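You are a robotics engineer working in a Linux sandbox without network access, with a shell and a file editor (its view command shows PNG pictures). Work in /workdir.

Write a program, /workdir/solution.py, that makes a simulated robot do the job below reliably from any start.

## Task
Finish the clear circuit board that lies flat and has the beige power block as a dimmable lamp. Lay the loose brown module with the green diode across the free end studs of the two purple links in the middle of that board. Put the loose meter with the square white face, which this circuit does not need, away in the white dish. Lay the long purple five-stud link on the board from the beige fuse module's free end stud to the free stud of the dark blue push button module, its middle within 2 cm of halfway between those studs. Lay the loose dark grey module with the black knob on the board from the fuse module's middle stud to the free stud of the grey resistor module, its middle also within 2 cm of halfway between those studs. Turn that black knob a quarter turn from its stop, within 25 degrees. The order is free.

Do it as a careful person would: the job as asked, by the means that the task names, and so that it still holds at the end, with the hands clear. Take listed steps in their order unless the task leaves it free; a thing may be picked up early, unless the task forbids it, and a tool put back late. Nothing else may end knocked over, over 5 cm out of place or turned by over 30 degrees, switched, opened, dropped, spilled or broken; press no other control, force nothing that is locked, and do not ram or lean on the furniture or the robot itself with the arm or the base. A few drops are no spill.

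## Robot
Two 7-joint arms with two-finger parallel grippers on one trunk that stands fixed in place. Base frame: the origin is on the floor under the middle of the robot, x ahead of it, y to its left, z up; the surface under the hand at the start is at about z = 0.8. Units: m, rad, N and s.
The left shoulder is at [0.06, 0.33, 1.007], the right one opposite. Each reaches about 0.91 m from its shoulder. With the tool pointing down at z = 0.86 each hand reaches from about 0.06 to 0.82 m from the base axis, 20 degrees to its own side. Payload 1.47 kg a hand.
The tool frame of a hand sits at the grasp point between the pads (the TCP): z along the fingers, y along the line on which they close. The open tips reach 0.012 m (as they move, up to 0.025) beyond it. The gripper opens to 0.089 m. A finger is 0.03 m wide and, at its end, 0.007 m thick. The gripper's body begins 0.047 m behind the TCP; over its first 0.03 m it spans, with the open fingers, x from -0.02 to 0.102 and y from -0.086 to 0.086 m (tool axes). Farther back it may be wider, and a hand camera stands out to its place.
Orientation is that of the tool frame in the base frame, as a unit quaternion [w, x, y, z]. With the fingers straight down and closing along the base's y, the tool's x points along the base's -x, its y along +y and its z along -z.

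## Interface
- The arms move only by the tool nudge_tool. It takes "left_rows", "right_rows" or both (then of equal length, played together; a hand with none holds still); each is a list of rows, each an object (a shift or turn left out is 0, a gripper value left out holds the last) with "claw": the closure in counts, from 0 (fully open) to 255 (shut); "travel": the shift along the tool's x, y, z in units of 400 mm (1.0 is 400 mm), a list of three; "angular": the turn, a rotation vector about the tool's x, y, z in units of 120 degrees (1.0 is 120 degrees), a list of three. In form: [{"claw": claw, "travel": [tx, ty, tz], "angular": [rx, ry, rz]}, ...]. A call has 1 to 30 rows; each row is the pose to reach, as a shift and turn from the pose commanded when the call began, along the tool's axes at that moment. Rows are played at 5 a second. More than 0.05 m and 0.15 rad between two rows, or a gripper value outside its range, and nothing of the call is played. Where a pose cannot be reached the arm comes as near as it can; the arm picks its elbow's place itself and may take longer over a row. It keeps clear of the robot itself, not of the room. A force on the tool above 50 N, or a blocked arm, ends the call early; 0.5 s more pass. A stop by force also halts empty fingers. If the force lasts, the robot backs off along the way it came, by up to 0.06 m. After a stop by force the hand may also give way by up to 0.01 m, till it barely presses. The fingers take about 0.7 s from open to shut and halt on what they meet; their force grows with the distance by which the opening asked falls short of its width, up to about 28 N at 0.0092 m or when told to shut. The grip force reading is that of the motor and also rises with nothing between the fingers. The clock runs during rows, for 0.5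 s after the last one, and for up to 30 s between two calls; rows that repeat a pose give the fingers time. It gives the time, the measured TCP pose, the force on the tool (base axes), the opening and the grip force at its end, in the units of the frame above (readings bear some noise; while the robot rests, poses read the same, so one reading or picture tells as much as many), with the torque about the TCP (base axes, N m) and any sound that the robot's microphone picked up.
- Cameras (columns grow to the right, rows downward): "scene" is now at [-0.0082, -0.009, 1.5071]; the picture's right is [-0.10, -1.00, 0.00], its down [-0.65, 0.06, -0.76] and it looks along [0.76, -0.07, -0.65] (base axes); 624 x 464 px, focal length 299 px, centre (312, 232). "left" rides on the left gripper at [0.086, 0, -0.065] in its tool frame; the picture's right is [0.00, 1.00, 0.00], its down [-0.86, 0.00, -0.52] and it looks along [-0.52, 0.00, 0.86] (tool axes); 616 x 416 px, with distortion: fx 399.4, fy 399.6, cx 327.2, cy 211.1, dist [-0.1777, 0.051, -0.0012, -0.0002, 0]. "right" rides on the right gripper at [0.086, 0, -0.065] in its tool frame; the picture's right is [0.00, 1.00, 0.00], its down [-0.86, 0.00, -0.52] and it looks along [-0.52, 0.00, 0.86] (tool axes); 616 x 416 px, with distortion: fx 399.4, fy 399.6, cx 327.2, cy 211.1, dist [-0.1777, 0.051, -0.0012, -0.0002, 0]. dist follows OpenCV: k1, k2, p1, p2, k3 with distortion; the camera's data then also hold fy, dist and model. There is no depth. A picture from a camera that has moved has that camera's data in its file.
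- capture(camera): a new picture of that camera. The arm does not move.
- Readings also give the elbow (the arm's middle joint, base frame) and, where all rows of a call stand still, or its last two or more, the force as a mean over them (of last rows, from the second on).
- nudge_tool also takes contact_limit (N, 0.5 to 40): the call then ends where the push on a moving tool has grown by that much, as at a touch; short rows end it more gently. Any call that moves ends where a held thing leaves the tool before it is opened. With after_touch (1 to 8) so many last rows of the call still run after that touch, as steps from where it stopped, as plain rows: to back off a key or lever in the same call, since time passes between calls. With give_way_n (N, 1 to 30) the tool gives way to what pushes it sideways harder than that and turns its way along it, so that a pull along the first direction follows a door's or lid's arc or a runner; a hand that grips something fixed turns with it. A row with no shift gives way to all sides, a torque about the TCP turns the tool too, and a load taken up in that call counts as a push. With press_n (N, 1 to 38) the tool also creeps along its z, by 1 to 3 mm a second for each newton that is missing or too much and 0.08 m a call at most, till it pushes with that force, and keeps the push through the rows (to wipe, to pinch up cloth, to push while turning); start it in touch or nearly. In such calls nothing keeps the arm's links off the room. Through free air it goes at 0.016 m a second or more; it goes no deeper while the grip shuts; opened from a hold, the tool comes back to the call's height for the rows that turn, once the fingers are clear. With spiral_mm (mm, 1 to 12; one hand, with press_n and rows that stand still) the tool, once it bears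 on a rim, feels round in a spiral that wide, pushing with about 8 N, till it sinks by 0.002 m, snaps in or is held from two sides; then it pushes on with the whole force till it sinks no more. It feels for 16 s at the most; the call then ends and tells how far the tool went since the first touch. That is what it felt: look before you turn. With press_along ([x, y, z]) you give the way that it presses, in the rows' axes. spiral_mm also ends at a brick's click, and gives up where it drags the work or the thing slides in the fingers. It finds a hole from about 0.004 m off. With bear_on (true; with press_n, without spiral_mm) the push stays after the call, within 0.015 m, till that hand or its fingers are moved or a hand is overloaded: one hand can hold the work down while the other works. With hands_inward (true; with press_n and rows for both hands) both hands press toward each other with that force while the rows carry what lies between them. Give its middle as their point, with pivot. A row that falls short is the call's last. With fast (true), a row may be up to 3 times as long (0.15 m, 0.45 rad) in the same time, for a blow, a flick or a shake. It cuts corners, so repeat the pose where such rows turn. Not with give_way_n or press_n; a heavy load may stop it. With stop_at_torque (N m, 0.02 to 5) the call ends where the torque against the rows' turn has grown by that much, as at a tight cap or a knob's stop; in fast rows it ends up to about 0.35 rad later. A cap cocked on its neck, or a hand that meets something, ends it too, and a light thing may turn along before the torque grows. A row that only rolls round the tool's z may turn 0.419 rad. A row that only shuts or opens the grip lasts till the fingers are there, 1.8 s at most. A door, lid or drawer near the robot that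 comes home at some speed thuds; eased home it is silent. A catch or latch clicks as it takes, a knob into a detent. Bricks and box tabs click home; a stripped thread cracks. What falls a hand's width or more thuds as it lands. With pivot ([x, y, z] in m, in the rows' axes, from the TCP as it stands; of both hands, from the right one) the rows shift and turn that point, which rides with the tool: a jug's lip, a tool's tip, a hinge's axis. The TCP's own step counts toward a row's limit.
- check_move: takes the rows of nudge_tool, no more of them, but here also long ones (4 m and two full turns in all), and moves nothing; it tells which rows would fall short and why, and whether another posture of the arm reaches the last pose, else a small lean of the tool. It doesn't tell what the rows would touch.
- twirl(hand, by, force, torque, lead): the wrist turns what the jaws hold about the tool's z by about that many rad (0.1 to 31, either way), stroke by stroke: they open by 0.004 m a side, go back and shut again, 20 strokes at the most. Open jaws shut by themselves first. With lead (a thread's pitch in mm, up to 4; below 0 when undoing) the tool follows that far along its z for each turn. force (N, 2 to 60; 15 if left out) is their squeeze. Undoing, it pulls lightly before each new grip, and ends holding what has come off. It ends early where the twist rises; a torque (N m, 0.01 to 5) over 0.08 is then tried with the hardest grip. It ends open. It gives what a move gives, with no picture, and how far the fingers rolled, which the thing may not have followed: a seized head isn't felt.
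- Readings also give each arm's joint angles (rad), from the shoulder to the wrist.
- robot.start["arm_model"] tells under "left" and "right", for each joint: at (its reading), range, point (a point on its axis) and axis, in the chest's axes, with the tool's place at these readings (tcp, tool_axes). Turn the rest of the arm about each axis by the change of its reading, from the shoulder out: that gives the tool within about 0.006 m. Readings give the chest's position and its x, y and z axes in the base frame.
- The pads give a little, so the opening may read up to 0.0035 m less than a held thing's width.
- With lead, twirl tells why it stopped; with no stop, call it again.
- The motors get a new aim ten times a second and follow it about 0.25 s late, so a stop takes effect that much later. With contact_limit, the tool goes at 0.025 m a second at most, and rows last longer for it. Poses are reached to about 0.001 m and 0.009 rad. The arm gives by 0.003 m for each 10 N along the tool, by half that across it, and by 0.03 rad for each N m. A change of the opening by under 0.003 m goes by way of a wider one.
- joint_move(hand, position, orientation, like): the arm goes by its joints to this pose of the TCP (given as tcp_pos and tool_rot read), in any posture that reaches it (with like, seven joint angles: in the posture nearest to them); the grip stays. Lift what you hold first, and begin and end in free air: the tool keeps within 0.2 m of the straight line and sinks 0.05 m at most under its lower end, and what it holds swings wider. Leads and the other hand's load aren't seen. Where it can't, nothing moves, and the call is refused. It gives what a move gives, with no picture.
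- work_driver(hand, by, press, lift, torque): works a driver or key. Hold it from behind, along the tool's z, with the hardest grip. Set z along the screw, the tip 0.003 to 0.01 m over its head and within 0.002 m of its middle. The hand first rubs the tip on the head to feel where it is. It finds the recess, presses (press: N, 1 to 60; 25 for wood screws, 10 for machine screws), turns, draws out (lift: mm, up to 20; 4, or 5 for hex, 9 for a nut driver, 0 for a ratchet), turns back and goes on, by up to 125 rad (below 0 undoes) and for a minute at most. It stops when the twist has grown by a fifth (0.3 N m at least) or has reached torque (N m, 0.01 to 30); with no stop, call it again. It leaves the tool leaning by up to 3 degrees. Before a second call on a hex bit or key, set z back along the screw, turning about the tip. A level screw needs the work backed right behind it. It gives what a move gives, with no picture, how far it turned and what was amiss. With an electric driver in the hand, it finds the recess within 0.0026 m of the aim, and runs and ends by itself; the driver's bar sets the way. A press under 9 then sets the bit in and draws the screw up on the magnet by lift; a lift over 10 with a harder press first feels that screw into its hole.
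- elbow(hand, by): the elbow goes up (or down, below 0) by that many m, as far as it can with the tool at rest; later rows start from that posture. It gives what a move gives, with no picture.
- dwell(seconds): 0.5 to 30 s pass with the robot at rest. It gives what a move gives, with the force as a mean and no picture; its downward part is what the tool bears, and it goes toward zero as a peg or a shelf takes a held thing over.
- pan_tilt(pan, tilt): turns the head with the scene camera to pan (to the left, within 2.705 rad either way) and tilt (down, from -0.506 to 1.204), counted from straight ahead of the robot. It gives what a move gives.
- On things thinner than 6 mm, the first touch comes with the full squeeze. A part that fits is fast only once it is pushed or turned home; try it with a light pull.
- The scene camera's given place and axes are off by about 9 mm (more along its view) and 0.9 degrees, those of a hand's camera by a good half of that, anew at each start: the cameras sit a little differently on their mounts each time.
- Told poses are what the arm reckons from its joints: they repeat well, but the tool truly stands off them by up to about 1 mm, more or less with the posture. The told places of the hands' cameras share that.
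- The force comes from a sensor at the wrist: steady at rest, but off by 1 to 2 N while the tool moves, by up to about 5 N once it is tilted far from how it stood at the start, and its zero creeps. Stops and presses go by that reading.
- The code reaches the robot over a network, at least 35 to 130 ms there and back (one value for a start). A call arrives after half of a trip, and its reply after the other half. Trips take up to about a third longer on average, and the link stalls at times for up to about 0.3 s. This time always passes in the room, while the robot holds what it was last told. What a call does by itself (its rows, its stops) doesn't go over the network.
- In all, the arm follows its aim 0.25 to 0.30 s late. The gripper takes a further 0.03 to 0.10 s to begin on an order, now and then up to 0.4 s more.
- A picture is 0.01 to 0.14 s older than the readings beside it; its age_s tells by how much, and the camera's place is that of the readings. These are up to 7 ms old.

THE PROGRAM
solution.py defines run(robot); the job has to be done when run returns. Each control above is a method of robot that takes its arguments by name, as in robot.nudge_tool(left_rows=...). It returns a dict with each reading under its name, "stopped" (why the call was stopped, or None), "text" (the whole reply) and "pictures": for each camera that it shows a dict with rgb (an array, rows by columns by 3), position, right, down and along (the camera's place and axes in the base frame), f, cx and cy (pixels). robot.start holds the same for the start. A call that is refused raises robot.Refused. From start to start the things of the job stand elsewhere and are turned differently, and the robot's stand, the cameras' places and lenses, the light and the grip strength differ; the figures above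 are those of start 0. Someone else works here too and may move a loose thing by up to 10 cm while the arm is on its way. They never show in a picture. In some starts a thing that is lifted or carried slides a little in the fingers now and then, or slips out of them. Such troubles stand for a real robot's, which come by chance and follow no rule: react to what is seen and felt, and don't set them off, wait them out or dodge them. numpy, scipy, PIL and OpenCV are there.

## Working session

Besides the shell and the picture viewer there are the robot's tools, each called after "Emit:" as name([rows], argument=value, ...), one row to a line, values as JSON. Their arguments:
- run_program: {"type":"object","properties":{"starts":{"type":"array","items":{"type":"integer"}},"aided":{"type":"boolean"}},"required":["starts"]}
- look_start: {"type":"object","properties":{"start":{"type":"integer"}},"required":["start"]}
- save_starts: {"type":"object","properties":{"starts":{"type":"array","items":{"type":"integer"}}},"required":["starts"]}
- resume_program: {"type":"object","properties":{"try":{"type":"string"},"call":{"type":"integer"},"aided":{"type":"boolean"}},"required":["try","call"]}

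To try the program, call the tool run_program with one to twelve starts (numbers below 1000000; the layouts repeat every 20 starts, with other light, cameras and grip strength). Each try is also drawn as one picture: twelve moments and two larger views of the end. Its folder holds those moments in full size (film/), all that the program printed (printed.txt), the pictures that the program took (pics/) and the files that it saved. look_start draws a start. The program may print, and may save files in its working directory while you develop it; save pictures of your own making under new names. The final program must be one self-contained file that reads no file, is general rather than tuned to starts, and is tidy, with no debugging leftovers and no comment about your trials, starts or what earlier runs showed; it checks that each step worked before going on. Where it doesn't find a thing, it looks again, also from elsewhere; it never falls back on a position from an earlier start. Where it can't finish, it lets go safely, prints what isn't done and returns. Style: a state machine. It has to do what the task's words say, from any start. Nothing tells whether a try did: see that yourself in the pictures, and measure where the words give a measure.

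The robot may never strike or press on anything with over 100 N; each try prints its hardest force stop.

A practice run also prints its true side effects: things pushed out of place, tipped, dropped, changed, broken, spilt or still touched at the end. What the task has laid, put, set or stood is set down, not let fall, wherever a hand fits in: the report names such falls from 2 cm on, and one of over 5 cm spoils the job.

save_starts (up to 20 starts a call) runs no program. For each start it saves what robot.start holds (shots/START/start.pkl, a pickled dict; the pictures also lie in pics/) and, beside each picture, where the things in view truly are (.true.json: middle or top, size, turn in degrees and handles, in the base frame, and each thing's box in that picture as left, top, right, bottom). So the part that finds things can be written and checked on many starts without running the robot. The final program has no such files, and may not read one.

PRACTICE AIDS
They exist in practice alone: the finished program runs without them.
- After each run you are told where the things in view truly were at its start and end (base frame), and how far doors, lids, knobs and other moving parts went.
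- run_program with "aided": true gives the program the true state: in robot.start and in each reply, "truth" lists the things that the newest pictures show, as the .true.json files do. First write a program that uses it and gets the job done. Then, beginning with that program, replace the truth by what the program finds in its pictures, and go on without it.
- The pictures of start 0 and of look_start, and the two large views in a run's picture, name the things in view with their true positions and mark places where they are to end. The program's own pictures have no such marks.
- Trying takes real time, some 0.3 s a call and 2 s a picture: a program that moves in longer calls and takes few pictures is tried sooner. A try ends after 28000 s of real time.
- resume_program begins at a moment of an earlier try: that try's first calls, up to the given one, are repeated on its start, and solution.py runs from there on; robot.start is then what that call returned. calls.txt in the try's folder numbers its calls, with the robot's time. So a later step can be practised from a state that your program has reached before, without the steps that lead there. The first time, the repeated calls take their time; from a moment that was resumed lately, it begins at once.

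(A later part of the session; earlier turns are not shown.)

```bash
cd /workdir && ls -la . src dev && cat build.sh && cat src/1_geometry.py src/2_models.py
```

```text
.:
total 108
drwxr-xr-x  9 agent agent  4096 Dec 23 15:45 .
drwxr-xr-x 22 root  root   4096 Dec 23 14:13 ..
drwxr-xr-x  2 agent agent  4096 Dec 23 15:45 __pycache__
-rwxr-xr-x  1 agent agent   171 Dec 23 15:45 build.sh
drwxr-xr-x  2 agent agent  4096 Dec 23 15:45 dev
drwxr-xr-x  2 agent agent  4096 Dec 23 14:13 pics
drwxr-xr-x  7 agent agent  4096 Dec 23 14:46 runs
drwxr-xr-x 42 agent agent  4096 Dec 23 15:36 shots
-rw-r--r--  1 agent agent 68282 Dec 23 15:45 solution.py
drwxr-xr-x  2 agent agent  4096 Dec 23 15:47 src
drwxr-xr-x  3 agent agent  4096 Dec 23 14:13 start0

dev:
total 9888
drwxr-xr-x 2 agent agent    4096 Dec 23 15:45 .
drwxr-xr-x 9 agent agent    4096 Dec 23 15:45 ..
-rw-r--r-- 1 agent agent   63895 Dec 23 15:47 _all.py
-rw-r--r-- 1 agent agent 1710382 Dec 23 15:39 a.png
-rw-r--r-- 1 agent agent 1256690 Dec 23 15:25 b.png
-rw-r--r-- 1 agent agent    4408 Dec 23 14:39 base.py
-rw-r--r-- 1 agent agent    1024 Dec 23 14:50 cam.py
-rw-r--r-- 1 agent agent    4170 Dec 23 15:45 debug_tail.py
-rw-r--r-- 1 agent agent    2768 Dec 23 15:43 lib.py
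-rw-r--r-- 1 agent agent 1886315 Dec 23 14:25 m_hand.png
-rw-r--r-- 1 agent agent 2557551 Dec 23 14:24 m_scene0.png
-rw-r--r-- 1 agent agent 2560049 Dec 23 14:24 m_scene1.png
-rw-r--r-- 1 agent agent     575 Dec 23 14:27 mont.py
-rw-r--r-- 1 agent agent     811 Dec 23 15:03 t1.py
-rw-r--r-- 1 agent agent    2729 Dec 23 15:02 t2.py
-rw-r--r-- 1 agent agent     462 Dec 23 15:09 t3.py
-rw-r--r-- 1 agent agent     957 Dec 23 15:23 t4.py
-rw-r--r-- 1 agent agent     508 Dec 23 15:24 t5.py
-rw-r--r-- 1 agent agent    1104 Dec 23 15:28 t6.py
-rw-r--r-- 1 agent agent     797 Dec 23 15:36 t7.py
-rw-r--r-- 1 agent agent    1025 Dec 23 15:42 t8.py
-rw-r--r-- 1 agent agent    1448 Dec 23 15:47 t9.py
-rw-r--r-- 1 agent agent     916 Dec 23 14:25 tab.py

src:
total 88
drwxr-xr-x 2 agent agent  4096 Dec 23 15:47 .
drwxr-xr-x 9 agent agent  4096 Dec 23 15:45 ..
-rw-r--r-- 1 agent agent  3212 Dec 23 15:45 1_geometry.py
-rw-r--r-- 1 agent agent 10221 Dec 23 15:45 2_models.py
-rw-r--r-- 1 agent agent 12514 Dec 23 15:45 3_vision.py
-rw-r--r-- 1 agent agent  6271 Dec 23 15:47 4_arm.py
-rw-r--r-- 1 agent agent  5174 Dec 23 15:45 5_bench.py
-rw-r--r-- 1 agent agent  7232 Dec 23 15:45 6_hand.py
-rw-r--r-- 1 agent agent  5206 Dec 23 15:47 7_plan.py
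-rw-r--r-- 1 agent agent 14065 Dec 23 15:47 8_job.py
#!/bin/bash
cd /workdir
cat src/[0-9]_*.py > solution.py
[ "$1" = "debug" ] && cat dev/debug_tail.py >> solution.py
python3 -m py_compile solution.py && wc -l solution.py
"""Finish the snap-circuit lamp: lay the diode, link and knob module, set the knob, stow the meter.

The file has five layers: outline models of the things, vision that fits those models to
pictures, an arm model with a planner, a thin driver for the hands, and the state machine.
Poses are 4 x 4 matrices; lengths are in metres, angles in radians.
"""
import itertools
from collections import Counter
from dataclasses import dataclass
from enum import Enum, auto

import cv2
import numpy as np
from scipy.optimize import least_squares
from scipy.spatial.transform import Rotation

TABLE_Z = 0.8
HANDS = ("left", "right")
DEG = np.pi / 180
UP = np.array([0.0, 0.0, 1.0])
FINGERS_DOWN = np.diag([1.0, -1.0, -1.0, 1.0])
inv = np.linalg.inv
norm = np.linalg.norm


# ---------------------------------------------------------------- geometry

def frame(x=0.0, y=0.0, z=0.0, yaw=0.0, pitch=0.0, roll=0.0):
    cy, cp, cr = np.cos([yaw, pitch, roll])
    sy, sp, sr = np.sin([yaw, pitch, roll])
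    return np.array([[cy * cp, cy * sp * sr - sy * cr, cy * sp * cr + sy * sr, x],
                     [sy * cp, sy * sp * sr + cy * cr, sy * sp * cr - cy * sr, y],
                     [-sp, cp * sr, cp * cr, z],
                     [0.0, 0.0, 0.0, 1.0]])


def pose_from(position, axes):
    pose = frame(*position)
    pose[:3, :3] = Rotation.from_matrix(np.transpose(axes)).as_matrix()
    return pose


def unit(vectors):
    return vectors / (norm(vectors, axis=-1, keepdims=True) + 1e-12)


def apply(pose, points):
    """Points (n, 3) carried by one pose or by a stack of poses."""
    return points @ np.swapaxes(pose[..., :3, :3], -1, -2) + pose[..., None, :3, 3]


def wrap(angle, period=2 * np.pi):
    return (angle + period / 2) % period - period / 2


def yaw_of(pose):
    return np.arctan2(pose[1, 0], pose[0, 0])


def tilt_of(pose):
    return np.arccos(np.clip(pose[2, 2], -1, 1))


def on_table(pose):
    return frame(pose[0, 3], pose[1, 3], TABLE_Z, yaw_of(pose))


def raised(pose, height):
    return frame(z=height) @ pose


def apart(a, b):
    """Distance and angle between two poses."""
    return norm(a[:3, 3] - b[:3, 3]), Rotation.from_matrix(a[:3, :3].T @ b[:3, :3]).magnitude()


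def alike(a, b, distance, angle, period=np.pi):
    """Whether two poses are that near to each other, seen from above."""
    return norm(a[:2, 3] - b[:2, 3]) < distance and abs(wrap(yaw_of(a) - yaw_of(b), period)) < angle


def facing(pose, other):
    """The pose, or the same turned end for end, whichever points like the other."""
    return pose if pose[:3, 0] @ other[:3, 0] > 0 else pose @ frame(yaw=np.pi)


def between(a, b, steps):
    """Poses on the straight way from a to b, without a."""
    share = np.arange(1, steps + 1)[:, None] / steps
    turn = Rotation.from_matrix(a[:3, :3].T @ b[:3, :3]).as_rotvec()
    poses = np.tile(np.eye(4), (steps, 1, 1))
    poses[:, :3, :3] = a[:3, :3] @ Rotation.from_rotvec(share * turn).as_matrix()
    poses[:, :3, 3] = a[:3, 3] + share * (b[:3, 3] - a[:3, 3])
    return poses


def lattice(xs, ys, zs):
    return np.array(list(itertools.product(xs, ys, zs)), float)


def at_height(outline, z):
    return np.c_[outline, np.full(len(outline), z)]


# ---------------------------------------------------------------- what the things look like

GRID = 0.028      # stud spacing of the kit
PLATE = 0.007     # thickness of a module or link
BOARD = 0.004     # thickness of the clear board
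PERCH = 0.002     # a part that is laid on studs, not pressed home, rests this high above them

GREY, RIM, METAL, INK = (135, 135, 135), (175, 172, 165), (170, 170, 170), (185, 182, 182)
PURPLE, BROWN, GREEN, BEIGE = (92, 50, 115), (130, 78, 52), (55, 130, 55), (200, 162, 120)
SLATE, BLACK, WHITE = (66, 70, 72), (32, 32, 32), (185, 186, 176)
LIGHT_BLUE, DARK_BLUE, CLEAR = (105, 135, 160), (58, 88, 115), (128, 127, 142)
FINGER_HALF_WIDTH = 0.015
FULL_OPENING = 0.089


@dataclass
class Patch:
    """A level face. Its edge is used for fitting if it has a cue: the colour step into it."""
    outline: np.ndarray
    z: float
    colour: tuple
    cue: np.ndarray = None
    wall: float = 0.0     # depth of side walls of the same colour

    def placed(self, pose):
        outline = apply(pose, at_height(self.outline, 0))[:, :2]
        return Patch(outline, self.z + pose[2, 3], self.colour, self.cue, self.wall)


def step_cue(inner, outer):
    step = np.subtract(inner, outer, dtype=float)
    return step / norm(step)


def hue_cue(colour):
    return 2 * step_cue(colour, [np.mean(colour)] * 3)


def octagon(half_x, half_y, cut=1e-4, x=0.0, y=0.0):
    half = [(half_x, half_y - cut), (half_x - cut, half_y),
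            (cut - half_x, half_y), (-half_x, half_y - cut)]
    return np.r_[half, np.negative(half)] + (x, y)


def rounded(half_x, half_y, radius, x=0.0):
    angles = (np.arange(20) + 0.5) * np.pi / 10
    rays = np.c_[np.cos(angles), np.sin(angles)]
    return np.sign(rays) * (half_x - radius, half_y - radius) + 1.012 * radius * rays + (x, 0)


def disc(radius, x=0.0):
    return rounded(radius, radius, radius, x)


def stud_patches(colour, places):
    cue = -hue_cue(colour) if np.ptp(colour) > 30 else step_cue(METAL, BLACK)
    return [Patch(disc(0.0041, GRID * k), PLATE + 0.0003, METAL, cue) for k in places]


def module_patches(colour, studs=(-1, 1)):
    cue = hue_cue(colour) if np.mean(colour) > 120 else step_cue(colour, RIM)
    return [Patch(octagon(0.0385, 0.0105, 0.006), PLATE, RIM),
            Patch(octagon(0.0374, 0.0094, 0.0054), PLATE, colour, cue),
            *stud_patches(colour, studs)]


def link_patches(studs):
    places = np.arange(studs) - (studs - 1) / 2
    side = [(GRID * k + dx, y) for k in places[::-1]
            for dx, y in ((0.0075, 0.005), (0.003, 0.007), (-0.003, 0.007), (-0.0075, 0.005))]
    end = GRID * places[-1] + 0.007
    side[0], side[-1] = (end, 0.003), (-end, 0.003)
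    return [Patch(np.r_[side, np.negative(side)], PLATE, PURPLE, hue_cue(PURPLE), 0.003),
            *stud_patches(PURPLE, places)]


def spanning(peg_a, peg_b, level):
    """Pose on the board of a part that joins two pegs (row, column), on the given storey."""
    a, b = (GRID * (np.array(peg) - (4.5, 0)) for peg in (peg_a, peg_b))
    return frame(*(a + b) / 2, BOARD + PLATE * level, np.arctan2(b[1] - a[1], b[0] - a[0]))


def block(half_x, half_y, top, x=0.0, y=0.0):
    """An upright box: the pose of its top face and its half sizes."""
    return frame(x, y, top), np.array([half_x, half_y])


class Model:
    """A thing's faces (for vision) and boxes (for clearance), about the middle of its foot."""

    def __init__(self, patches, blocks, plane=PLATE, symmetric=True, spacing=0.0015):
        self.patches, self.blocks, self.plane = patches, blocks, plane
        self.period = np.pi if symmetric else 2 * np.pi
        self.half = np.abs(np.vstack([p.outline for p in patches])).max(axis=0)
        self.underside = lattice(np.linspace(-1, 1, 9) * self.half[0],
                                 np.array([-1, 1]) * blocks[0][1][1], [0])
        self.corners = np.vstack([at_height(p.outline, z) for p in patches for z in (0, p.z)])
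        samples = [sample for k, patch in enumerate(patches) if patch.cue is not None
                   for sample in self._edge_samples(patch, patches[k + 1:], spacing)]
        self.points, self.outward, self.cues, self.walls = map(np.array, zip(*samples))

    @staticmethod
    def _edge_samples(patch, later, spacing):
        ring = np.r_[patch.outline, patch.outline[:1]]
        sides = np.diff(ring, axis=0)
        lengths = norm(sides, axis=1)
        ends = np.cumsum(lengths)
        covers = [np.float32(p.outline * 1000) for p in later if p.z > patch.z + 0.002]
        count = 2 * int(ends[-1] / spacing / 2)
        for run_length in (np.arange(count) + 0.5) * ends[-1] / count:
            k = np.searchsorted(ends, run_length)
            along = sides[k] / lengths[k]
            point = ring[k + 1] - along * (ends[k] - run_length)
            if all(cv2.pointPolygonTest(c, tuple(point * 1000), True) < -1.5 for c in covers):
                yield (*point, patch.z), (along[1], -along[0], 0), patch.cue, patch.wall


FITTED = [(spanning((0, -2), (0, 0), 0), module_patches(BEIGE, (-1, 0, 1))),    # fuse
          (spanning((2, -1), (4, -1), 0), module_patches(SLATE)),               # resistors
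          (spanning((4, 1), (6, 1), 0), module_patches(SLATE)),
          (spanning((4, -2), (6, -2), 0), module_patches(DARK_BLUE)),           # push button
          (spanning((2, 1), (3, 1), 0), link_patches(2)),
          (spanning((0, 0), (0, 2), 1), module_patches(LIGHT_BLUE)),            # slide switch
          (spanning((2, 0), (2, 2), 1), link_patches(3)),
          (spanning((3, 1), (4, 1), 1), link_patches(2)),
          (spanning((4, -1), (4, 0), 1), link_patches(2)),
          (spanning((6, -2), (6, -1), 1), link_patches(2)),
          (spanning((6, -1), (6, 1), 2), module_patches(WHITE)[:1])]            # white diode


def board_model():
    patches = [Patch(rounded(0.14, 0.098, 0.006), BOARD, CLEAR),
               Patch(octagon(0.0385, 0.0235, 0.005, -0.098, 0.07), BOARD + PLATE, BEIGE)]
    blocks = [block(0.14, 0.098, 0.0072),
              block(0.0385, 0.0235, 0.014, -0.098, 0.07),     # power block
              block(0.028, 0.013, 0.030, -0.088, 0.081),
              block(0.008, 0.018, 0.072, -0.091, 0.093),      # its plug and lead
              block(0.03, 0.006, 0.06, -0.065, 0.106),
              block(0.1, 0.004, 0.004, 0.06, 0.105),
              block(0.005, 0.008, 0.029, -0.126, 0.028),      # slide switch
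              block(0.006, 0.006, 0.021, 0.014, -0.056),      # push button
              block(0.004, 0.004, 0.034, 0.042, 0.0),         # white diode
              block(0.007, 0.007, 0.022, 0.042, 0.056)]       # spare spacers
    for pose, faces in FITTED:
        half = faces[0].outline.max(axis=0)
        patches += [face.placed(pose) for face in faces]
        blocks += [(raised(pose, PLATE), half),
                   (raised(pose, PLATE + 0.004), np.array([half[0] - half[1], 0]) + 0.0025)]
    patches.append(Patch(octagon(0.027, 0.012, x=-0.088, y=0.081), 0.030, BEIGE, wall=0.019))
    return Model(patches, blocks, plane=0.014, symmetric=False, spacing=0.002)


KNOB_TOP = 0.0265
LIGHTER = step_cue(WHITE, BLACK)
MODELS = {
    "board": board_model(),
    "dish": Model([Patch(rounded(0.055, 0.0375, 0.009), 0.014, (150, 150, 145), 2 * LIGHTER),
                   Patch(rounded(0.053, 0.0355, 0.007), 0.014, (122, 122, 117), -2 * LIGHTER),
                   Patch(rounded(0.049, 0.0315, 0.006), 0.014, (135, 135, 130))],
                  [block(0.055, 0.0375, 0.002)]
                  + [block(0.055, 0.002, 0.014, y=y) for y in (-0.0355, 0.0355)]
                  + [block(0.002, 0.0375, 0.014, x=x) for x in (-0.053, 0.053)],
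                  plane=0.014, spacing=0.003),
    "dimmer": Model(module_patches(SLATE) + [Patch(disc(0.0075), KNOB_TOP, BLACK, wall=0.019)],
                    [block(0.0385, 0.0105, PLATE), block(0.031, 0.003, 0.0105),
                     block(0.008, 0.008, KNOB_TOP)]),
    "diode": Model(module_patches(BROWN)
                   + [Patch(octagon(0.004, 0.001, x=-0.0175), PLATE, INK),
                      Patch(octagon(0.001, 0.004, x=-0.0175), PLATE, INK),
                      Patch(octagon(0.009, 0.0018, x=0.0133), PLATE, (165, 145, 135)),
                      Patch(disc(0.0034), PLATE + 0.002, GREEN, hue_cue(np.subtract(GREEN, BROWN)))],
                   [block(0.0385, 0.0105, PLATE), block(0.031, 0.003, 0.0115)], symmetric=False),
    "link": Model(link_patches(5), [block(0.063, 0.007, PLATE), block(0.059, 0.003, 0.0105)]),
    "meter": Model(module_patches((45, 45, 45))
                   + [Patch(octagon(0.0183, 0.0144), 0.0185, BLACK, wall=0.0115),
                      Patch(octagon(0.0171, 0.0132), 0.017, WHITE, LIGHTER)],
                   [block(0.0385, 0.0105, PLATE), block(0.03, 0.002, 0.0105),
                    block(0.0183, 0.0144, 0.019)], plane=0.013),
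}

# Where the parts belong on the board. The diode's plus end (its -x) faces the power block's plus.
SEATS = {"dimmer": raised(spanning((0, -1), (2, -1), 1), PERCH),
         "diode": raised(spanning((2, 0), (4, 0), 2), PERCH),
         "link": raised(spanning((0, -2), (4, -2), 1), PERCH)}


def tip_reach(opening):
    """How far the fingertips stand beyond the TCP; they swing forward as they shut."""
    return np.sqrt(0.055 ** 2 - (0.0355 - (FULL_OPENING - opening) / 2) ** 2) - 0.030


def finger_boxes(opening, samples=2):
    """Points on the slim end and on the thicker root of both fingers."""
    tip, across = tip_reach(opening), FINGER_HALF_WIDTH * np.linspace(-1, 1, samples)
    return [lattice(across, side * (opening / 2 + np.array([0, thickness])), tip - np.array(span))
            for side in (-1, 1) for thickness, span in ((0.007, (0, 0.016)), (0.0135, (0.016, 0.05)))]


def hand_outline(opening):
    """Points on the fingers, their knuckles and the underside of the gripper and its camera."""
    return np.vstack([*finger_boxes(opening, 7),
                      lattice((-0.018, 0, 0.018), np.linspace(-1, 1, 7) * (opening / 2 + 0.03), [-0.025]),
                      lattice((-0.03, 0, 0.03), np.linspace(-0.086, 0.086, 9), [-0.047]),
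                      lattice((0.06, 0.08, 0.102), (-0.025, 0, 0.025), [-0.047])])
```

```bash
cd /workdir && cat src/3_vision.py src/4_arm.py
```

```text
# ---------------------------------------------------------------- vision

def colour_features(rgb):
    """Log brightness and two hue ratios."""
    r, g, b = np.moveaxis(np.log(rgb + 25.0), -1, 0)
    return np.float32([(r + g + b) / 3, 2.5 * (r - g), 2.5 * (b - g)])


def line_features(rgb):
    """Strength and direction of lines, for things that have much the table's colour."""
    dy, dx = np.gradient(colour_features(rgb)[0])
    tensor = np.array([cv2.GaussianBlur(product, (0, 0), 1.2)
                       for product in (dx * dx + dy * dy, dx * dx - dy * dy, 2 * dx * dy)])
    return tensor / (tensor[0] + 0.015 ** 2)


def features_for(model, rgb):
    return line_features(rgb) if model is MODELS["dish"] else colour_features(rgb)


def camera_pose(shot):
    return pose_from(shot["position"], [shot["right"], shot["down"], shot["along"]])


class Picture:
    """A white-balanced picture with its camera's pose and a mask of what is not hidden."""

    def __init__(self, shot, correction=np.eye(4)):
        rgb = np.float32(shot["rgb"])
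        lit = rgb[(rgb.min(axis=2) > 50) & (rgb.max(axis=2) < 245)]
        self.rgb = rgb / np.median(lit / lit[:, 1:2], axis=0) if len(lit) else rgb
        self.focal = np.array([shot["f"], shot.get("fy", shot["f"])])
        self.centre = np.array([shot["cx"], shot["cy"]])
        self.distortion = shot.get("dist", np.zeros(5))
        self.camera = camera_pose(shot) @ correction
        self.clear = np.zeros(rgb.shape[:2], np.float32)
        self.clear[3:-3, 3:-3] = 1

    def project(self, points, correction=np.eye(4)):
        camera = self.camera @ correction
        x, y, depth = np.moveaxis((points - camera[:3, 3]) @ camera[:3, :3], -1, 0)
        x, y = (np.clip(v / np.maximum(depth, 1e-3), -2, 2) for v in (x, y))
        k1, k2, p1, p2, k3 = self.distortion
        r2 = x * x + y * y
        gain = 1 + r2 * (k1 + r2 * (k2 + r2 * k3))
        return self.centre + self.focal * np.stack(
            [x * gain + 2 * p1 * x * y + p2 * (r2 + 2 * x * x),
             y * gain + 2 * p2 * x * y + p1 * (r2 + 2 * y * y)], axis=-1)

    def hide(self, points):
        hull = cv2.convexHull(np.int32(self.project(points)))
        cv2.fillConvexPoly(self.clear, hull, 0)
        cv2.polylines(self.clear, [hull], True, 0, 3)

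    def sample(self, pixels):
        """Colours at a 2-D array of pixels, and which of them are in plain view."""
        pixels = np.float32(pixels)
        return (cv2.remap(self.rgb, pixels, None, cv2.INTER_LINEAR, borderMode=cv2.BORDER_REPLICATE),
                cv2.remap(self.clear, pixels, None, cv2.INTER_NEAREST) > 0)

    def pixels_per_metre(self, point):
        return self.focal[0] / norm(point - self.camera[:3, 3])


def draw_template(model, yaw, slant, cell):
    """The model as a top view shows it, when seen with that slant (shift per height)."""
    fine = 3
    extent = np.abs(frame(yaw=yaw)[:2, :2]) @ model.half + 0.014
    size = 2 * np.int32(extent / cell) + 1
    canvas = np.full((*size[::-1] * fine, 3), (118, 118, 118), np.uint8)
    cover = np.zeros(canvas.shape[:2], np.uint8)
    for patch in model.patches:
        outline = patch.placed(frame(yaw=yaw)).outline
        for z in np.linspace(patch.z - patch.wall, patch.z, 1 + int(patch.wall / 0.003)):
            spots = (outline + (z - model.plane) * slant) * fine / cell + (size * fine - 1) / 2
            ring = [np.int32(np.round(spots * 8))]
            cv2.fillPoly(canvas, ring, patch.colour, shift=3)
            cv2.fillPoly(cover, ring, 1, shift=3)
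            cv2.polylines(cover, ring, True, 1, int(0.01 * fine / cell), shift=3)
    canvas, weight = (cv2.resize(np.float32(image), tuple(map(int, size)), interpolation=cv2.INTER_AREA)
                      for image in (canvas, cover))
    return features_for(model, cv2.GaussianBlur(canvas, (0, 0), 0.7)), weight / weight.sum()


def correlate(view, seen, template, weight):
    """Normalised correlation of a template with a view, over the part of it that is in sight."""
    share = np.maximum(cv2.filter2D(seen, -1, weight), 1e-3)

    def mean(image, kernel=1):
        return cv2.filter2D(image * seen, -1, kernel * weight) / share

    view_level, template_level = mean(view[0]), mean(1, template[0])
    match = sum(map(mean, view, template)) - view_level * template_level
    view_spread = np.maximum(mean((view ** 2).sum(axis=0)) - view_level ** 2, 0) + 0.07 ** 2
    template_spread = np.maximum(mean(1, (template ** 2).sum(axis=0)) - template_level ** 2, 1e-3)
    return match / np.sqrt(view_spread * template_spread) * share ** 0.25 * (share > 0.3)


def search(picture, model, middle, radius, count=4):
    """The best matches (score, pose) of a model lying level within a square about a point."""
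    cell = max(0.0015, radius / 180, model.half[0] / 45)
    plane = TABLE_Z + model.plane
    cells = int((radius + model.half[0]) / cell)
    fine = (np.arange(4 * cells) - 0.5) * cell / 2 - cells * cell
    xs, ys = np.meshgrid(middle[0] + fine, middle[1] + fine)
    rgb, seen = picture.sample(picture.project(np.stack([xs, ys, np.full_like(xs, plane)], -1)))
    view = features_for(model, cv2.resize(rgb, None, fx=0.5, fy=0.5, interpolation=cv2.INTER_AREA))
    seen = cv2.erode(np.float32(seen[::2, ::2]), None)
    eye = picture.camera[:3, 3]
    slant = np.clip((middle[:2] - eye[:2]) / (eye[2] - plane), -1, 1)
    step = (5 if model.half[0] > 0.05 else 10) * DEG
    best, best_yaw = np.zeros_like(seen), np.zeros_like(seen)
    for yaw in np.arange(0, model.period - 1e-6, step):
        score = correlate(view, seen, *draw_template(model, yaw, slant, cell))
        best_yaw[score > best] = yaw
        best = np.maximum(best, score)
    within = np.zeros(best.shape, np.uint8)
    border = int(model.half[0] / cell)
    within[border:-border, border:-border] = 1
    matches = []
    for _ in range(count):
        _, score, _, (column, row) = cv2.minMaxLoc(best, within)
        x, y = middle[:2] + (np.array([column, row]) - cells) * cell
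        matches.append((score, frame(x, y, TABLE_Z, best_yaw[row, column])))
        cv2.circle(best, (column, row), int(0.015 / cell), 0, -1)
    return [match for match in matches if match[0] > 0.35]


def find_edges(picture, model, pose, reach):
    """For each visible edge point of the model, the matching colour step within reach of it.

    Gives the model points, the pixels found, the edge normals there and the steps' strength.
    """
    eye = apply(inv(pose), picture.camera[None, :3, 3])
    points = model.points.copy()
    points[:, 2] -= model.walls * (((eye - points) * model.outward).sum(axis=1) > 0)
    pixels = picture.project(apply(pose, points))
    ahead = points + 1e-4 * np.cross((0, 0, 1), model.outward)
    along = unit(picture.project(apply(pose, ahead)) - pixels)
    normals = np.c_[-along[:, 1], along[:, 0]]
    span = max(2.0, reach * picture.pixels_per_metre(pose[:3, 3]))
    offsets = np.arange(-int(2 * span) - 2, int(2 * span) + 3) / 2
    line = pixels[:, None] + offsets[:, None] * normals[:, None]
    rgb, seen = picture.sample(line)
    rgb = (rgb + sum(picture.sample(line + side * along[:, None])[0] for side in (-1, 1))) / 3
    profile = np.einsum("nkc,nc->nk", rgb, model.cues)
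    steps = (profile[:, :-4] - profile[:, 4:]) / (rgb.mean(axis=2)[:, 2:-2] + 15) * seen[:, 2:-2]
    before, here, after = steps[:, :-2], steps[:, 1:-1], steps[:, 2:]
    offsets = offsets[3:-3]
    merit = np.sqrt(np.maximum(here, 0)) * (here >= before) * (here >= after)
    pick = np.arange(len(points)), np.argmax(merit * (1 - 0.5 * (offsets / span) ** 2), axis=1)
    bend = np.minimum(before[pick] - 2 * here[pick] + after[pick], -1e-6)
    shift = offsets[pick[1]] + np.clip((before[pick] - after[pick]) / bend / 4, -0.25, 0.25)
    strength = np.clip((merit[pick] ** 2 - 0.06) / 0.12, 0, 1)
    visible = seen[:, seen.shape[1] // 2]
    return [v[visible] for v in (points, pixels + shift[:, None] * normals, normals, strength)]


@dataclass
class Sighting:
    pose: np.ndarray
    support: float        # share of the visible edges that were found where the pose puts them
    visible: float        # share of the edges in view


# How far a fit may stray from its guess: x, y, z, yaw, pitch, roll in the thing's own axes.
LYING = (0.01, 0.01, 0, 0.2, 0, 0)
LEVEL = (0.01, 0.01, 0.01, 0.2, 0.02, 0.02)
ANYHOW = (0.01, 0.01, 0.01, 0.2, 0.2, 0.1)
HELD = (0.002, 0.001, 0.001, 0.02, 0.02, 0.02)
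MOUNT_PLAY = (0.005, 0.005, 0.005, 0.01, 0.01, 0.01)


def fit(picture, model, guess, slack, reach=0.004):
    """Pull a model's edges onto those in the picture, looking less far for them each round."""
    free = np.diag(slack)[np.nonzero(slack)]
    state, identity = np.zeros(len(free)), np.eye(len(free))

    def misses(values):
        pixels = picture.project(apply(guess @ frame(*values @ free), points))
        return ((pixels - found) * normals).sum(axis=1)

    for span in np.geomspace(reach, 0.0006, 8):
        points, found, normals, strength = find_edges(picture, model, guess @ frame(*state @ free), span)
        if len(points) < 10:
            return Sighting(guess, 0.0, 0.0)
        tolerance = max(0.7, 0.5 * span * picture.pixels_per_metre(guess[:3, 3]))
        for _ in range(3):
            miss = misses(state)
            slopes = np.array([misses(state + 1e-3 * axis) - miss for axis in identity]) / 1e-3
            weighted = slopes * strength / (1 + (miss / tolerance) ** 2) ** 2 / (2 * tolerance) ** 2
            state = state - np.linalg.solve(weighted @ slopes.T + identity, weighted @ miss + state)
    support = np.mean(strength * (np.abs(misses(state)) < 1.7 * tolerance))
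    return Sighting(guess @ frame(*state @ free), support, len(points) / len(model.points))


def solve_mount(pictures, poses):
    """The board's pose and the correction of a hand camera's mount that explain all its views."""
    points = MODELS["board"].points[::8]
    shown = [picture.project(apply(pose, points)) for picture, pose in zip(pictures, poses)]
    seen = [picture.sample(pixels[None])[1][0] for picture, pixels in zip(pictures, shown)]

    def unpack(values):
        return on_table(poses[0]) @ frame(*values[:2], yaw=values[2]), frame(*values[3:])

    def misses(values):
        board, correction = unpack(values)
        return np.concatenate(
            [(picture.project(apply(board, points), correction) - pixels)[used].ravel() / 3
             for picture, pixels, used in zip(pictures, shown, seen)] + [values[3:] / MOUNT_PLAY])

    return unpack(least_squares(misses, np.zeros(9), x_scale=0.01).x)


def slid_along_view(picture, pose, height):
    """The pose that shows at the same spot of the picture, but lies that much higher."""
    ray = picture.camera[:3, 3] - raised(pose, PLATE)[:3, 3]
    return frame(*ray * height / ray[2]) @ pose


def best_fit(picture, model, guesses, slack):
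    sightings = [fit(picture, model, guess, slack) for guess in guesses]
    return max(sightings, key=lambda sighting: sighting.support * sighting.visible ** 0.25)


def brightness(picture, pose, points):
    """Log brightness at a 2-D array of points given in a thing's own axes."""
    return colour_features(picture.sample(picture.project(apply(pose, points)))[0])[0]


def plus_end_first(picture, pose):
    """The diode's pose, turned if need be so that its plus sign and its label are where they belong."""
    ink = np.r_[lattice(np.linspace(0.006, 0.012, 5), (-0.0015, 0, 0.0015), [PLATE]),
                lattice((-0.018, -0.0175, -0.017), (-0.0032, 0.0032), [PLATE])]
    return max((pose, pose @ frame(yaw=np.pi)), key=lambda way: brightness(picture, way, ink[None]).sum())


def knob_angle(picture, pose):
    """How far the knob's white pointer stands clockwise from the module's axis; None if unseen."""
    angles = np.arange(120) * 3 * DEG
    rays = np.c_[np.cos(angles), -np.sin(angles), np.zeros_like(angles)]
    spokes = rays[:, None] * np.linspace(0.0015, 0.0055, 9)[:, None]
    beside = 0.0013 * np.cross(rays, UP)[:, None]
    contrasts = []
    for shift in lattice(*[np.linspace(-0.0009, 0.0009, 5)] * 2, [KNOB_TOP]):
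        line, left, right = (brightness(picture, pose, spokes + shift + side * beside) for side in (0, -1, 1))
        contrasts.append((line - np.maximum(left, right)).mean(axis=1) * (1 - 150 * norm(shift[:2])))
    contrast = np.max(contrasts, axis=0)
    if contrast.max() < 0.08:
        return None
    return wrap(angles[contrast.argmax()] - 70 * DEG, np.pi) + 70 * DEG


# ---------------------------------------------------------------- the arms

SWIVELS = DEG * np.array([15, 25, 40, 55, 70, 85])   # how far the elbow may lean inward
LANE = 0.33            # the room to the sides isn't surveyed, so the arms keep within this if they can
LANE_START = 0.15
NECK_RADIUS = 0.11


class Arm:
    """Kinematics of one arm, its bulk as a chain of balls, and the choice of its posture."""

    def __init__(self, start, hand):
        model = start["arm_model"][hand]
        chest = pose_from(start["chest position"], start["chest axes"])
        self.side = 1 if hand == "left" else -1
        self.reference = np.array(model["at"])
        self.points = apply(chest, np.array(model["point"]))
        self.axes = unit(np.array(model["axis"])) @ chest[:3, :3].T
        self.tool = chest @ pose_from(model["tcp"], model["tool_axes"])
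        self.shoulder = self.points[1]
        self.low, self.high = np.transpose(model["range"]) + [[0.1], [-0.1]]
        self.high[1], self.low[3], self.low[5] = -0.15, 0.7, 0.35    # no straight shoulder, elbow or wrist

    def forward(self, angles):
        """Tool poses, joint points and joint axes for rows of joint angles."""
        link = np.tile(np.eye(4), (len(angles), 1, 1))
        step = link.copy()
        points, axes = [], []
        for point, axis, change in zip(self.points, self.axes, (angles - self.reference).T):
            points.append(link[:, :3, :3] @ point + link[:, :3, 3])
            axes.append(link[:, :3, :3] @ axis)
            step[:, :3, :3] = Rotation.from_rotvec(np.outer(change, axis)).as_matrix()
            step[:, :3, 3] = point - step[:, :3, :3] @ point
            link = link @ step
        return link @ self.tool, np.stack(points, axis=1), np.stack(axes, axis=1)

    def balls(self, angles):
        """Centres and radii of balls that cover the arm and the hand."""
        tools, points, axes = self.forward(angles)
        shoulder, upper, elbow, wrist, flange = (points[:, k] for k in (1, 2, 3, 5, 6))
        bulge, forearm, knuckle = -axes[:, 3], -self.side * axes[:, 4], -axes[:, 5]
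        chain = [(0.4 * shoulder + 0.6 * upper, 0.055), (elbow, 0.055), (elbow + 0.085 * bulge, 0.055),
                 ((elbow + wrist) / 2 - 0.125 * forearm + 0.07 * bulge, 0.055),
                 (wrist - 0.24 * forearm + 0.03 * bulge, 0.055), (wrist - 0.18 * forearm, 0.05),
                 (wrist - 0.12 * forearm, 0.05), (wrist - 0.06 * forearm - 0.025 * knuckle, 0.045),
                 (wrist - 0.03 * knuckle, 0.045), (wrist + 0.04 * knuckle, 0.045),
                 ((wrist + flange) / 2 - 0.045 * tools[:, :3, 2] + 0.04 * knuckle, 0.045)]
        hand = np.array([(0, 0, -0.25, 0.045), (0, 0, -0.18, 0.045), (0, 0, -0.11, 0.05),
                         (0.086, 0, -0.075, 0.025), (0, -0.05, -0.06, 0.03), (0, 0.05, -0.06, 0.03)])
        centres, radii = zip(*chain)
        return (np.concatenate([np.stack(centres, axis=1), apply(tools, hand[:, :3])], axis=1),
                np.r_[radii, hand[:, 3]])

    def solve(self, goals, swivels, seed):
        """Joint angles for each goal and swivel of the elbow, and whether they reach the goal."""
        inward = self.side * unit(np.cross(goals[:, :3, 3] - self.shoulder, UP))
        lean = np.outer(np.cos(swivels), UP) + np.sin(swivels)[:, None] * inward
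        angles = np.tile(np.array(seed, float), (len(goals), 1))
        busy = np.arange(len(goals))
        for _ in range(25):
            tools, points, axes = self.forward(angles[busy])
            turn = Rotation.from_matrix(goals[busy, :3, :3] @ tools[:, :3, :3].swapaxes(1, 2))
            miss = np.c_[goals[busy, :3, 3] - tools[:, :3, 3], 0.3 * turn.as_rotvec(),
                         -0.3 * (axes[:, 3] * lean[busy]).sum(axis=1)]
            swing = np.cross(axes, axes[:, 3:4]) @ lean[busy, :, None] * (np.arange(7) < 3)[:, None]
            slopes = np.concatenate(
                [np.cross(axes, tools[:, None, :3, 3] - points), 0.3 * axes, 0.3 * swing], axis=2)
            step = np.linalg.solve(slopes @ slopes.swapaxes(1, 2) + 1e-4 * np.eye(7),
                                   slopes @ miss[..., None])[..., 0]
            angles[busy] += step / np.maximum(1, np.abs(step).max(axis=1, keepdims=True) / 0.4)
            busy = busy[norm(miss, axis=1) > 3e-4]
            if not len(busy):
                break
        angles[:, 6] = wrap(angles[:, 6])
        return angles, ~np.isin(np.arange(len(goals)), busy)

    def strain(self, angles, others):
        """How much postures stick out of the lane; infinite where they are not allowed."""
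        centres, radii = self.balls(angles)
        room = [(norm(centres[:, :, None] - others[0], axis=-1) - others[1]).min(axis=2) - 0.025,
                norm(centres[..., :2], axis=-1) - NECK_RADIUS, centres[..., 2] - TABLE_Z - 0.01]
        allowed = ((np.min(room, axis=0) > radii).all(axis=1)
                   & ((angles > self.low) & (angles < self.high)).all(axis=1))
        excess = np.minimum(self.side * centres[..., 1] - LANE, centres[..., 0] - LANE_START) + radii
        return np.where(allowed, norm(np.maximum(excess, 0), axis=1) / 0.05, np.inf)

    def postures(self, goals, others, previous=None):
        """The best joint angles for each goal and their cost; near the previous ones, if given."""
        angles = np.zeros((len(goals), len(SWIVELS), 7))
        costs = np.full(angles.shape[:2], np.inf)
        near = norm(goals[:, :3, 3] - 0.25 * goals[:, :3, 2] - self.shoulder, axis=1) < 0.725
        if near.any():
            swivels = np.tile(SWIVELS, near.sum())
            seed = (-1.4, -0.7, 1.7, 1.9, 0.5, 1.1, 0) if previous is None else previous
            found, reached = self.solve(np.repeat(goals[near], len(SWIVELS), axis=0), swivels, seed)
            cost = np.where(reached, self.strain(found, others), np.inf) + 0.1 * swivels
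            if previous is not None:
                jump = np.abs(found - previous)
                cost += np.where(jump.max(axis=1) < 2, 0.2 * (jump[:, :6] ** 2).sum(axis=1), np.inf)
            angles[near], costs[near] = found.reshape(-1, len(SWIVELS), 7), cost.reshape(near.sum(), -1)
        best = np.arange(len(goals)), costs.argmin(axis=1)
        return angles[best], costs[best]
```

```bash
cd /workdir && cat src/5_bench.py src/6_hand.py
```

```text
# ---------------------------------------------------------------- what is known of the bench

LEAST_SCORE = {"board": 0.35, "dish": 0.68}
QUARTER_TURN = np.pi / 2


class Bench:
    """Where each thing was last seen, and how the knob stood."""

    def __init__(self):
        self.poses = {}
        self.knob = None

    def gap(self, points, without=None):
        """The least distance of each set of points from the known things."""
        least = np.full(points.shape[:-2], np.inf)
        for name, pose in self.poses.items():
            for top, half in MODELS[name].blocks if name != without else ():
                x, y, z = np.moveaxis(apply(inv(pose @ top), points), -1, 0)
                outside = np.maximum(np.maximum(np.abs(x) - half[0], np.abs(y) - half[1]), z)
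                least = np.minimum(least, outside.min(axis=-1))
        return least

    def is_bare(self, name, pose, margin=0.0):
        """Whether the thing would lie on the table alone there."""
        return self.gap(apply(on_table(pose), MODELS[name].underside), name) > margin

    def matches(self, picture, name, near, radius):
        """Likely places of a thing in a picture, leaving out the parts that are fixed to the board."""
        loose_part = name not in ("board", "dish")
        taken = [self.poses["board"] @ pose for pose, _ in FITTED] if loose_part else []
        return [(score, pose) for score, pose in search(picture, MODELS[name], near[:2, 3], radius)
                if score > LEAST_SCORE.get(name, 0.5)
                and not any(alike(pose, other, 0.012, 15 * DEG) for other in taken)]

    def refine(self, picture, name, match):
        """The exact pose for a match, which may lie on the table, on its seat or anyhow on other things."""
        model = MODELS[name]
        lying = fit(picture, model, match, LYING)
        if name in ("board", "dish") or self.is_bare(name, lying.pose):
            return lying
        guesses = [slid_along_view(picture, match, height) for height in np.arange(0.002, 0.025, 0.005)]
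        free = best_fit(picture, model, guesses, ANYHOW)
        home = self.homes(name)[0]
        seated = fit(picture, model, slid_along_view(picture, match, home[2, 3] - TABLE_Z), LYING)
        at_home = alike(seated.pose, home, 0.02, 30 * DEG) and seated.support > free.support - 0.08
        return seated if at_home else free

    def locate(self, picture, name, near, radius):
        """Look for a thing in a hand camera's picture and note its pose. Tells whether it was seen."""
        found = [(score, self.refine(picture, name, match))
                 for score, match in self.matches(picture, name, near, radius)]
        found = [(score + sighting.support, sighting.pose) for score, sighting in found
                 if name == "dish" or sighting.support > 0.45 and sighting.visible > 0.55]
        if not found:
            return False
        _, pose = max(found, key=lambda item: item[0])
        self.poses[name] = plus_end_first(picture, pose) if name == "diode" else pose
        if name == "dimmer" and (angle := knob_angle(picture, pose)) is not None:
            self.knob = angle
        return True

    def follow(self, picture, name):
        """Find the board or the dish again in a picture that shows only some of it."""
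        sighting = fit(picture, MODELS[name], self.poses[name], LYING)
        if sighting.support > 0.5:
            self.poses[name] = sighting.pose
            return True
        return self.locate(picture, name, self.poses[name], 0.11)

    def homes(self, name):
        """The poses in which a part may end."""
        if name == "meter":
            home = raised(self.poses["dish"], 0.002)
        else:
            home = self.poses["board"] @ SEATS[name]
        return [home @ frame(yaw=yaw) for yaw in np.arange(0, 2 * np.pi, MODELS[name].period)]

    def spare_spots(self, name, near):
        """Free places beside the board, handy for both arms, where a part can wait for a new grip."""
        spots = [self.poses["board"] @ frame(x, y)
                 for x, y, _ in lattice(np.arange(-0.26, 0, 0.03), np.arange(-0.24, 0.25, 0.03), [0])]
        around = lattice(*[np.linspace(-1, 1, 9) * MODELS[name].half[0]] * 2, [0])
        free = [spot for spot in spots if self.gap(apply(spot, around), name) > 0.015]
        free.sort(key=lambda spot: norm(spot[:2, 3] - (0.55, 0)) + 0.3 * norm(spot[:2, 3] - near[:2, 3]))
        return free[:12:4]

    def is_home(self, name):
        if name not in self.poses or base_of(name) not in self.poses:
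            return False
        offset = inv(self.homes(name)[0]) @ self.poses[name]
        if name == "meter":
            corners = apply(offset, MODELS[name].underside)
            return bool((np.abs(corners) < (0.053, 0.035, 0.01)).all())
        return bool((np.abs(offset[:3, 3]) < (0.004, 0.0025, 0.005)).all() and tilt_of(offset) < 7 * DEG
                    and abs(wrap(yaw_of(offset), MODELS[name].period)) < 4 * DEG)

    def knob_is_set(self):
        return self.knob is not None and abs(self.knob - QUARTER_TURN) < 16 * DEG


def base_of(name):
    return "dish" if name == "meter" else "board"


# ---------------------------------------------------------------- the hands

CAMERA_MOUNT = frame(0.086, 0, -0.065, yaw=np.pi / 2, roll=-31.13 * DEG)
TRAVEL_UNIT, TURN_UNIT = 0.4, 120 * DEG
HOVER = 0.04           # height of a hand over its working pose, before and after the work
CLEARANCE = 0.007
# Ways in which a part may have shifted between the pads, in the tool's axes.
SLIPS = [frame(x, 0, 0.022 + z, pitch=pitch) @ frame(z=-0.022)
         for x, z, pitch in lattice((-0.008, 0, 0.008), (0, 0.003), (-0.3, 0, 0.3))]


class Setback(Exception):
    """A step did not work out."""


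def claw_count(opening):
    return int(np.clip(round(255 * (1 - opening / FULL_OPENING)), 0, 255))


def routes(start, goal):
    """Lists of tool poses from start to goal: straight, bowed to a side, or over the top."""
    turn = wrap(yaw_of(goal) - yaw_of(start))
    swings = turn, turn - np.copysign(2 * np.pi, turn)
    for level, bow, swing in itertools.product((0, 0.12, 0.18), (0, 0.06, -0.06, 0.11, -0.11), swings):
        first, last = (raised(pose, max(0, TABLE_Z + level - pose[2, 3])) for pose in (start, goal))
        way = last[:3, 3] - first[:3, 3]
        steps = 1 + int(max(np.hypot(norm(way), 2.5 * bow) / 0.08, abs(swing) / 1.4))
        poses = between(first, frame(yaw=-swing) @ last, steps)
        for pose, share in zip(poses, np.arange(1, steps + 1) / steps):
            pose[:] = frame(yaw=share * swing) @ pose
            pose[:3, 3] = first[:3, 3] + share * way + bow * np.sin(np.pi * share) * unit(np.cross(UP, way))
        yield [first][:int(first[2, 3] > start[2, 3])] + list(poses) + [goal][:int(last[2, 3] > goal[2, 3])]


class Hand:
    """One arm with its gripper and camera."""

    def __init__(self, robot, name, bench):
        self.robot, self.name, self.bench = robot, name, bench
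        self.arm = Arm(robot.start, name)
        self.rest_pose = frame(0.36, 0.22 * self.arm.side, 1.05) @ FINGERS_DOWN
        self.others = np.zeros((1, 3)), np.zeros(1)       # balls of the other arm at rest
        self.rest_angles = self.arm.postures(self.rest_pose[None], self.others)[0]
        self.correction = np.eye(4)
        self.load = None        # name of the part in the fingers
        self.grip = None        # its pose in the tool's axes
        self.note(robot.start)

    def note(self, reply):
        w, x, y, z = reply[f"{self.name}_tool_rot"]
        self.pose = frame(*reply[f"{self.name}_tcp_pos"])
        self.pose[:3, :3] = Rotation.from_quat([x, y, z, w]).as_matrix()
        self.angles = np.array(reply[f"{self.name}_joint angles"])
        self.opening = reply[f"{self.name}_width"]
        self.force = np.array(reply[f"{self.name}_contact_force"])
        if self.load and self.opening < 0.005:
            name, self.load = self.load, None
            self.bench.poses[name] = on_table(self.pose @ self.grip)
            raise Setback(f"the {name} slipped out of the fingers")
        return reply["stopped"]

    def picture(self):
        shot = self.robot.capture(camera=self.name)["pictures"][self.name]
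        self.pose = camera_pose(shot) @ inv(CAMERA_MOUNT)
        picture = Picture(shot, self.correction)
        for box in finger_boxes(self.opening):
            picture.hide(apply(self.pose, box))
        return picture

    def play(self, rows, **options):
        return self.note(self.robot.nudge_tool(**{f"{self.name}_rows": rows}, **options))

    def open_to(self, opening):
        if abs(opening - self.opening) > 0.003:
            self.play([{"claw": claw_count(opening)}])

    def glide(self, goal, step=0.015, **options):
        """A short straight move. Gives the reason if it was stopped."""
        distance, angle = apart(self.pose, goal)
        steps = min(29, 1 + int(max(distance / step, angle / 0.1)))
        rows = [{"travel": (pose[:3, 3] / TRAVEL_UNIT).tolist(),
                 "angular": (Rotation.from_matrix(pose[:3, :3]).as_rotvec() / TURN_UNIT).tolist()}
                for pose in between(np.eye(4), inv(self.pose) @ goal, steps)]
        return self.play(rows + rows[-1:], **options)

    def rise(self, height=HOVER):
        if stopped := self.glide(raised(self.pose, height), step=0.008):
            raise Setback(stopped)

    def get_clear(self):
        height = apply(self.pose, self.outline())[:, 2].min() - TABLE_Z
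        if height < HOVER - 0.005:
            self.rise(HOVER + 0.01 - height)

    def lower(self, goal):
        """Creep down to a pose, but no farther than the first touch."""
        for _ in range(4):
            before = self.pose[2, 3]
            self.glide(goal, step=0.0008, contact_limit=1.5)
            if self.pose[2, 3] - goal[2, 3] < 0.006 or before - self.pose[2, 3] < 0.0005:
                return

    def swing_to(self, pose, angles):
        x, y, z, w = Rotation.from_matrix(pose[:3, :3]).as_quat()
        reply = self.robot.joint_move(hand=self.name, position=pose[:3, 3].tolist(),
                                      orientation=[w, x, y, z], like=angles.tolist())
        if stopped := self.note(reply):
            raise Setback(stopped)

    def outline(self):
        points = hand_outline(self.opening)
        return np.r_[points, apply(self.grip, MODELS[self.load].underside)] if self.load else points

    def postures_along(self, route):
        """Joint angles for each pose of a route, or None if the arm can't go that way freely."""
        postures = [self.angles]
        for pose in route:
            (angles,), (cost,) = self.arm.postures(pose[None], self.others, postures[-1])
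            if np.isinf(cost):
                return None
            postures.append(angles)
        sweep = np.vstack([np.linspace(a, b, 10) for a, b in zip(postures, postures[1:])])
        points = apply(self.arm.forward(sweep)[0], self.outline())
        gaps = np.minimum(self.bench.gap(points, self.load), points[..., 2].min(axis=1) - TABLE_Z - 0.02)
        return postures[1:] if gaps.min() > min(CLEARANCE, gaps[0], gaps[-1]) - 0.001 else None

    def travel(self, goal):
        """Go through free air to a pose, round or over whatever lies on the bench."""
        if max(apart(self.pose, goal)) < 0.02:
            self.glide(goal)
            return
        for route in routes(self.pose, goal):
            if postures := self.postures_along(route):
                for pose, angles in zip(route, postures):
                    self.swing_to(pose, angles)
                return
        raise Setback(f"the {self.name} arm has no free way")

    def costs(self, tools):
        """How awkward each tool pose of an array is for this arm; infinite if out of reach."""
        return self.arm.postures(tools.reshape(-1, 4, 4), self.others)[1].reshape(tools.shape[:-2])

    def work_costs(self, tools, opening, part):
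        """The same for poses down among the things, where the fingers need room too."""
        points = apply(tools, hand_outline(opening))
        gaps = np.where(points[..., 2].min(axis=-1) > TABLE_Z, self.bench.gap(points, part), -1)
        costs = np.full(gaps.shape, np.inf)
        free = gaps > 0.0004
        costs[free] = self.costs(raised(tools[free], HOVER)) + 500 * np.maximum(0.003 - gaps[free], 0)
        return costs
```

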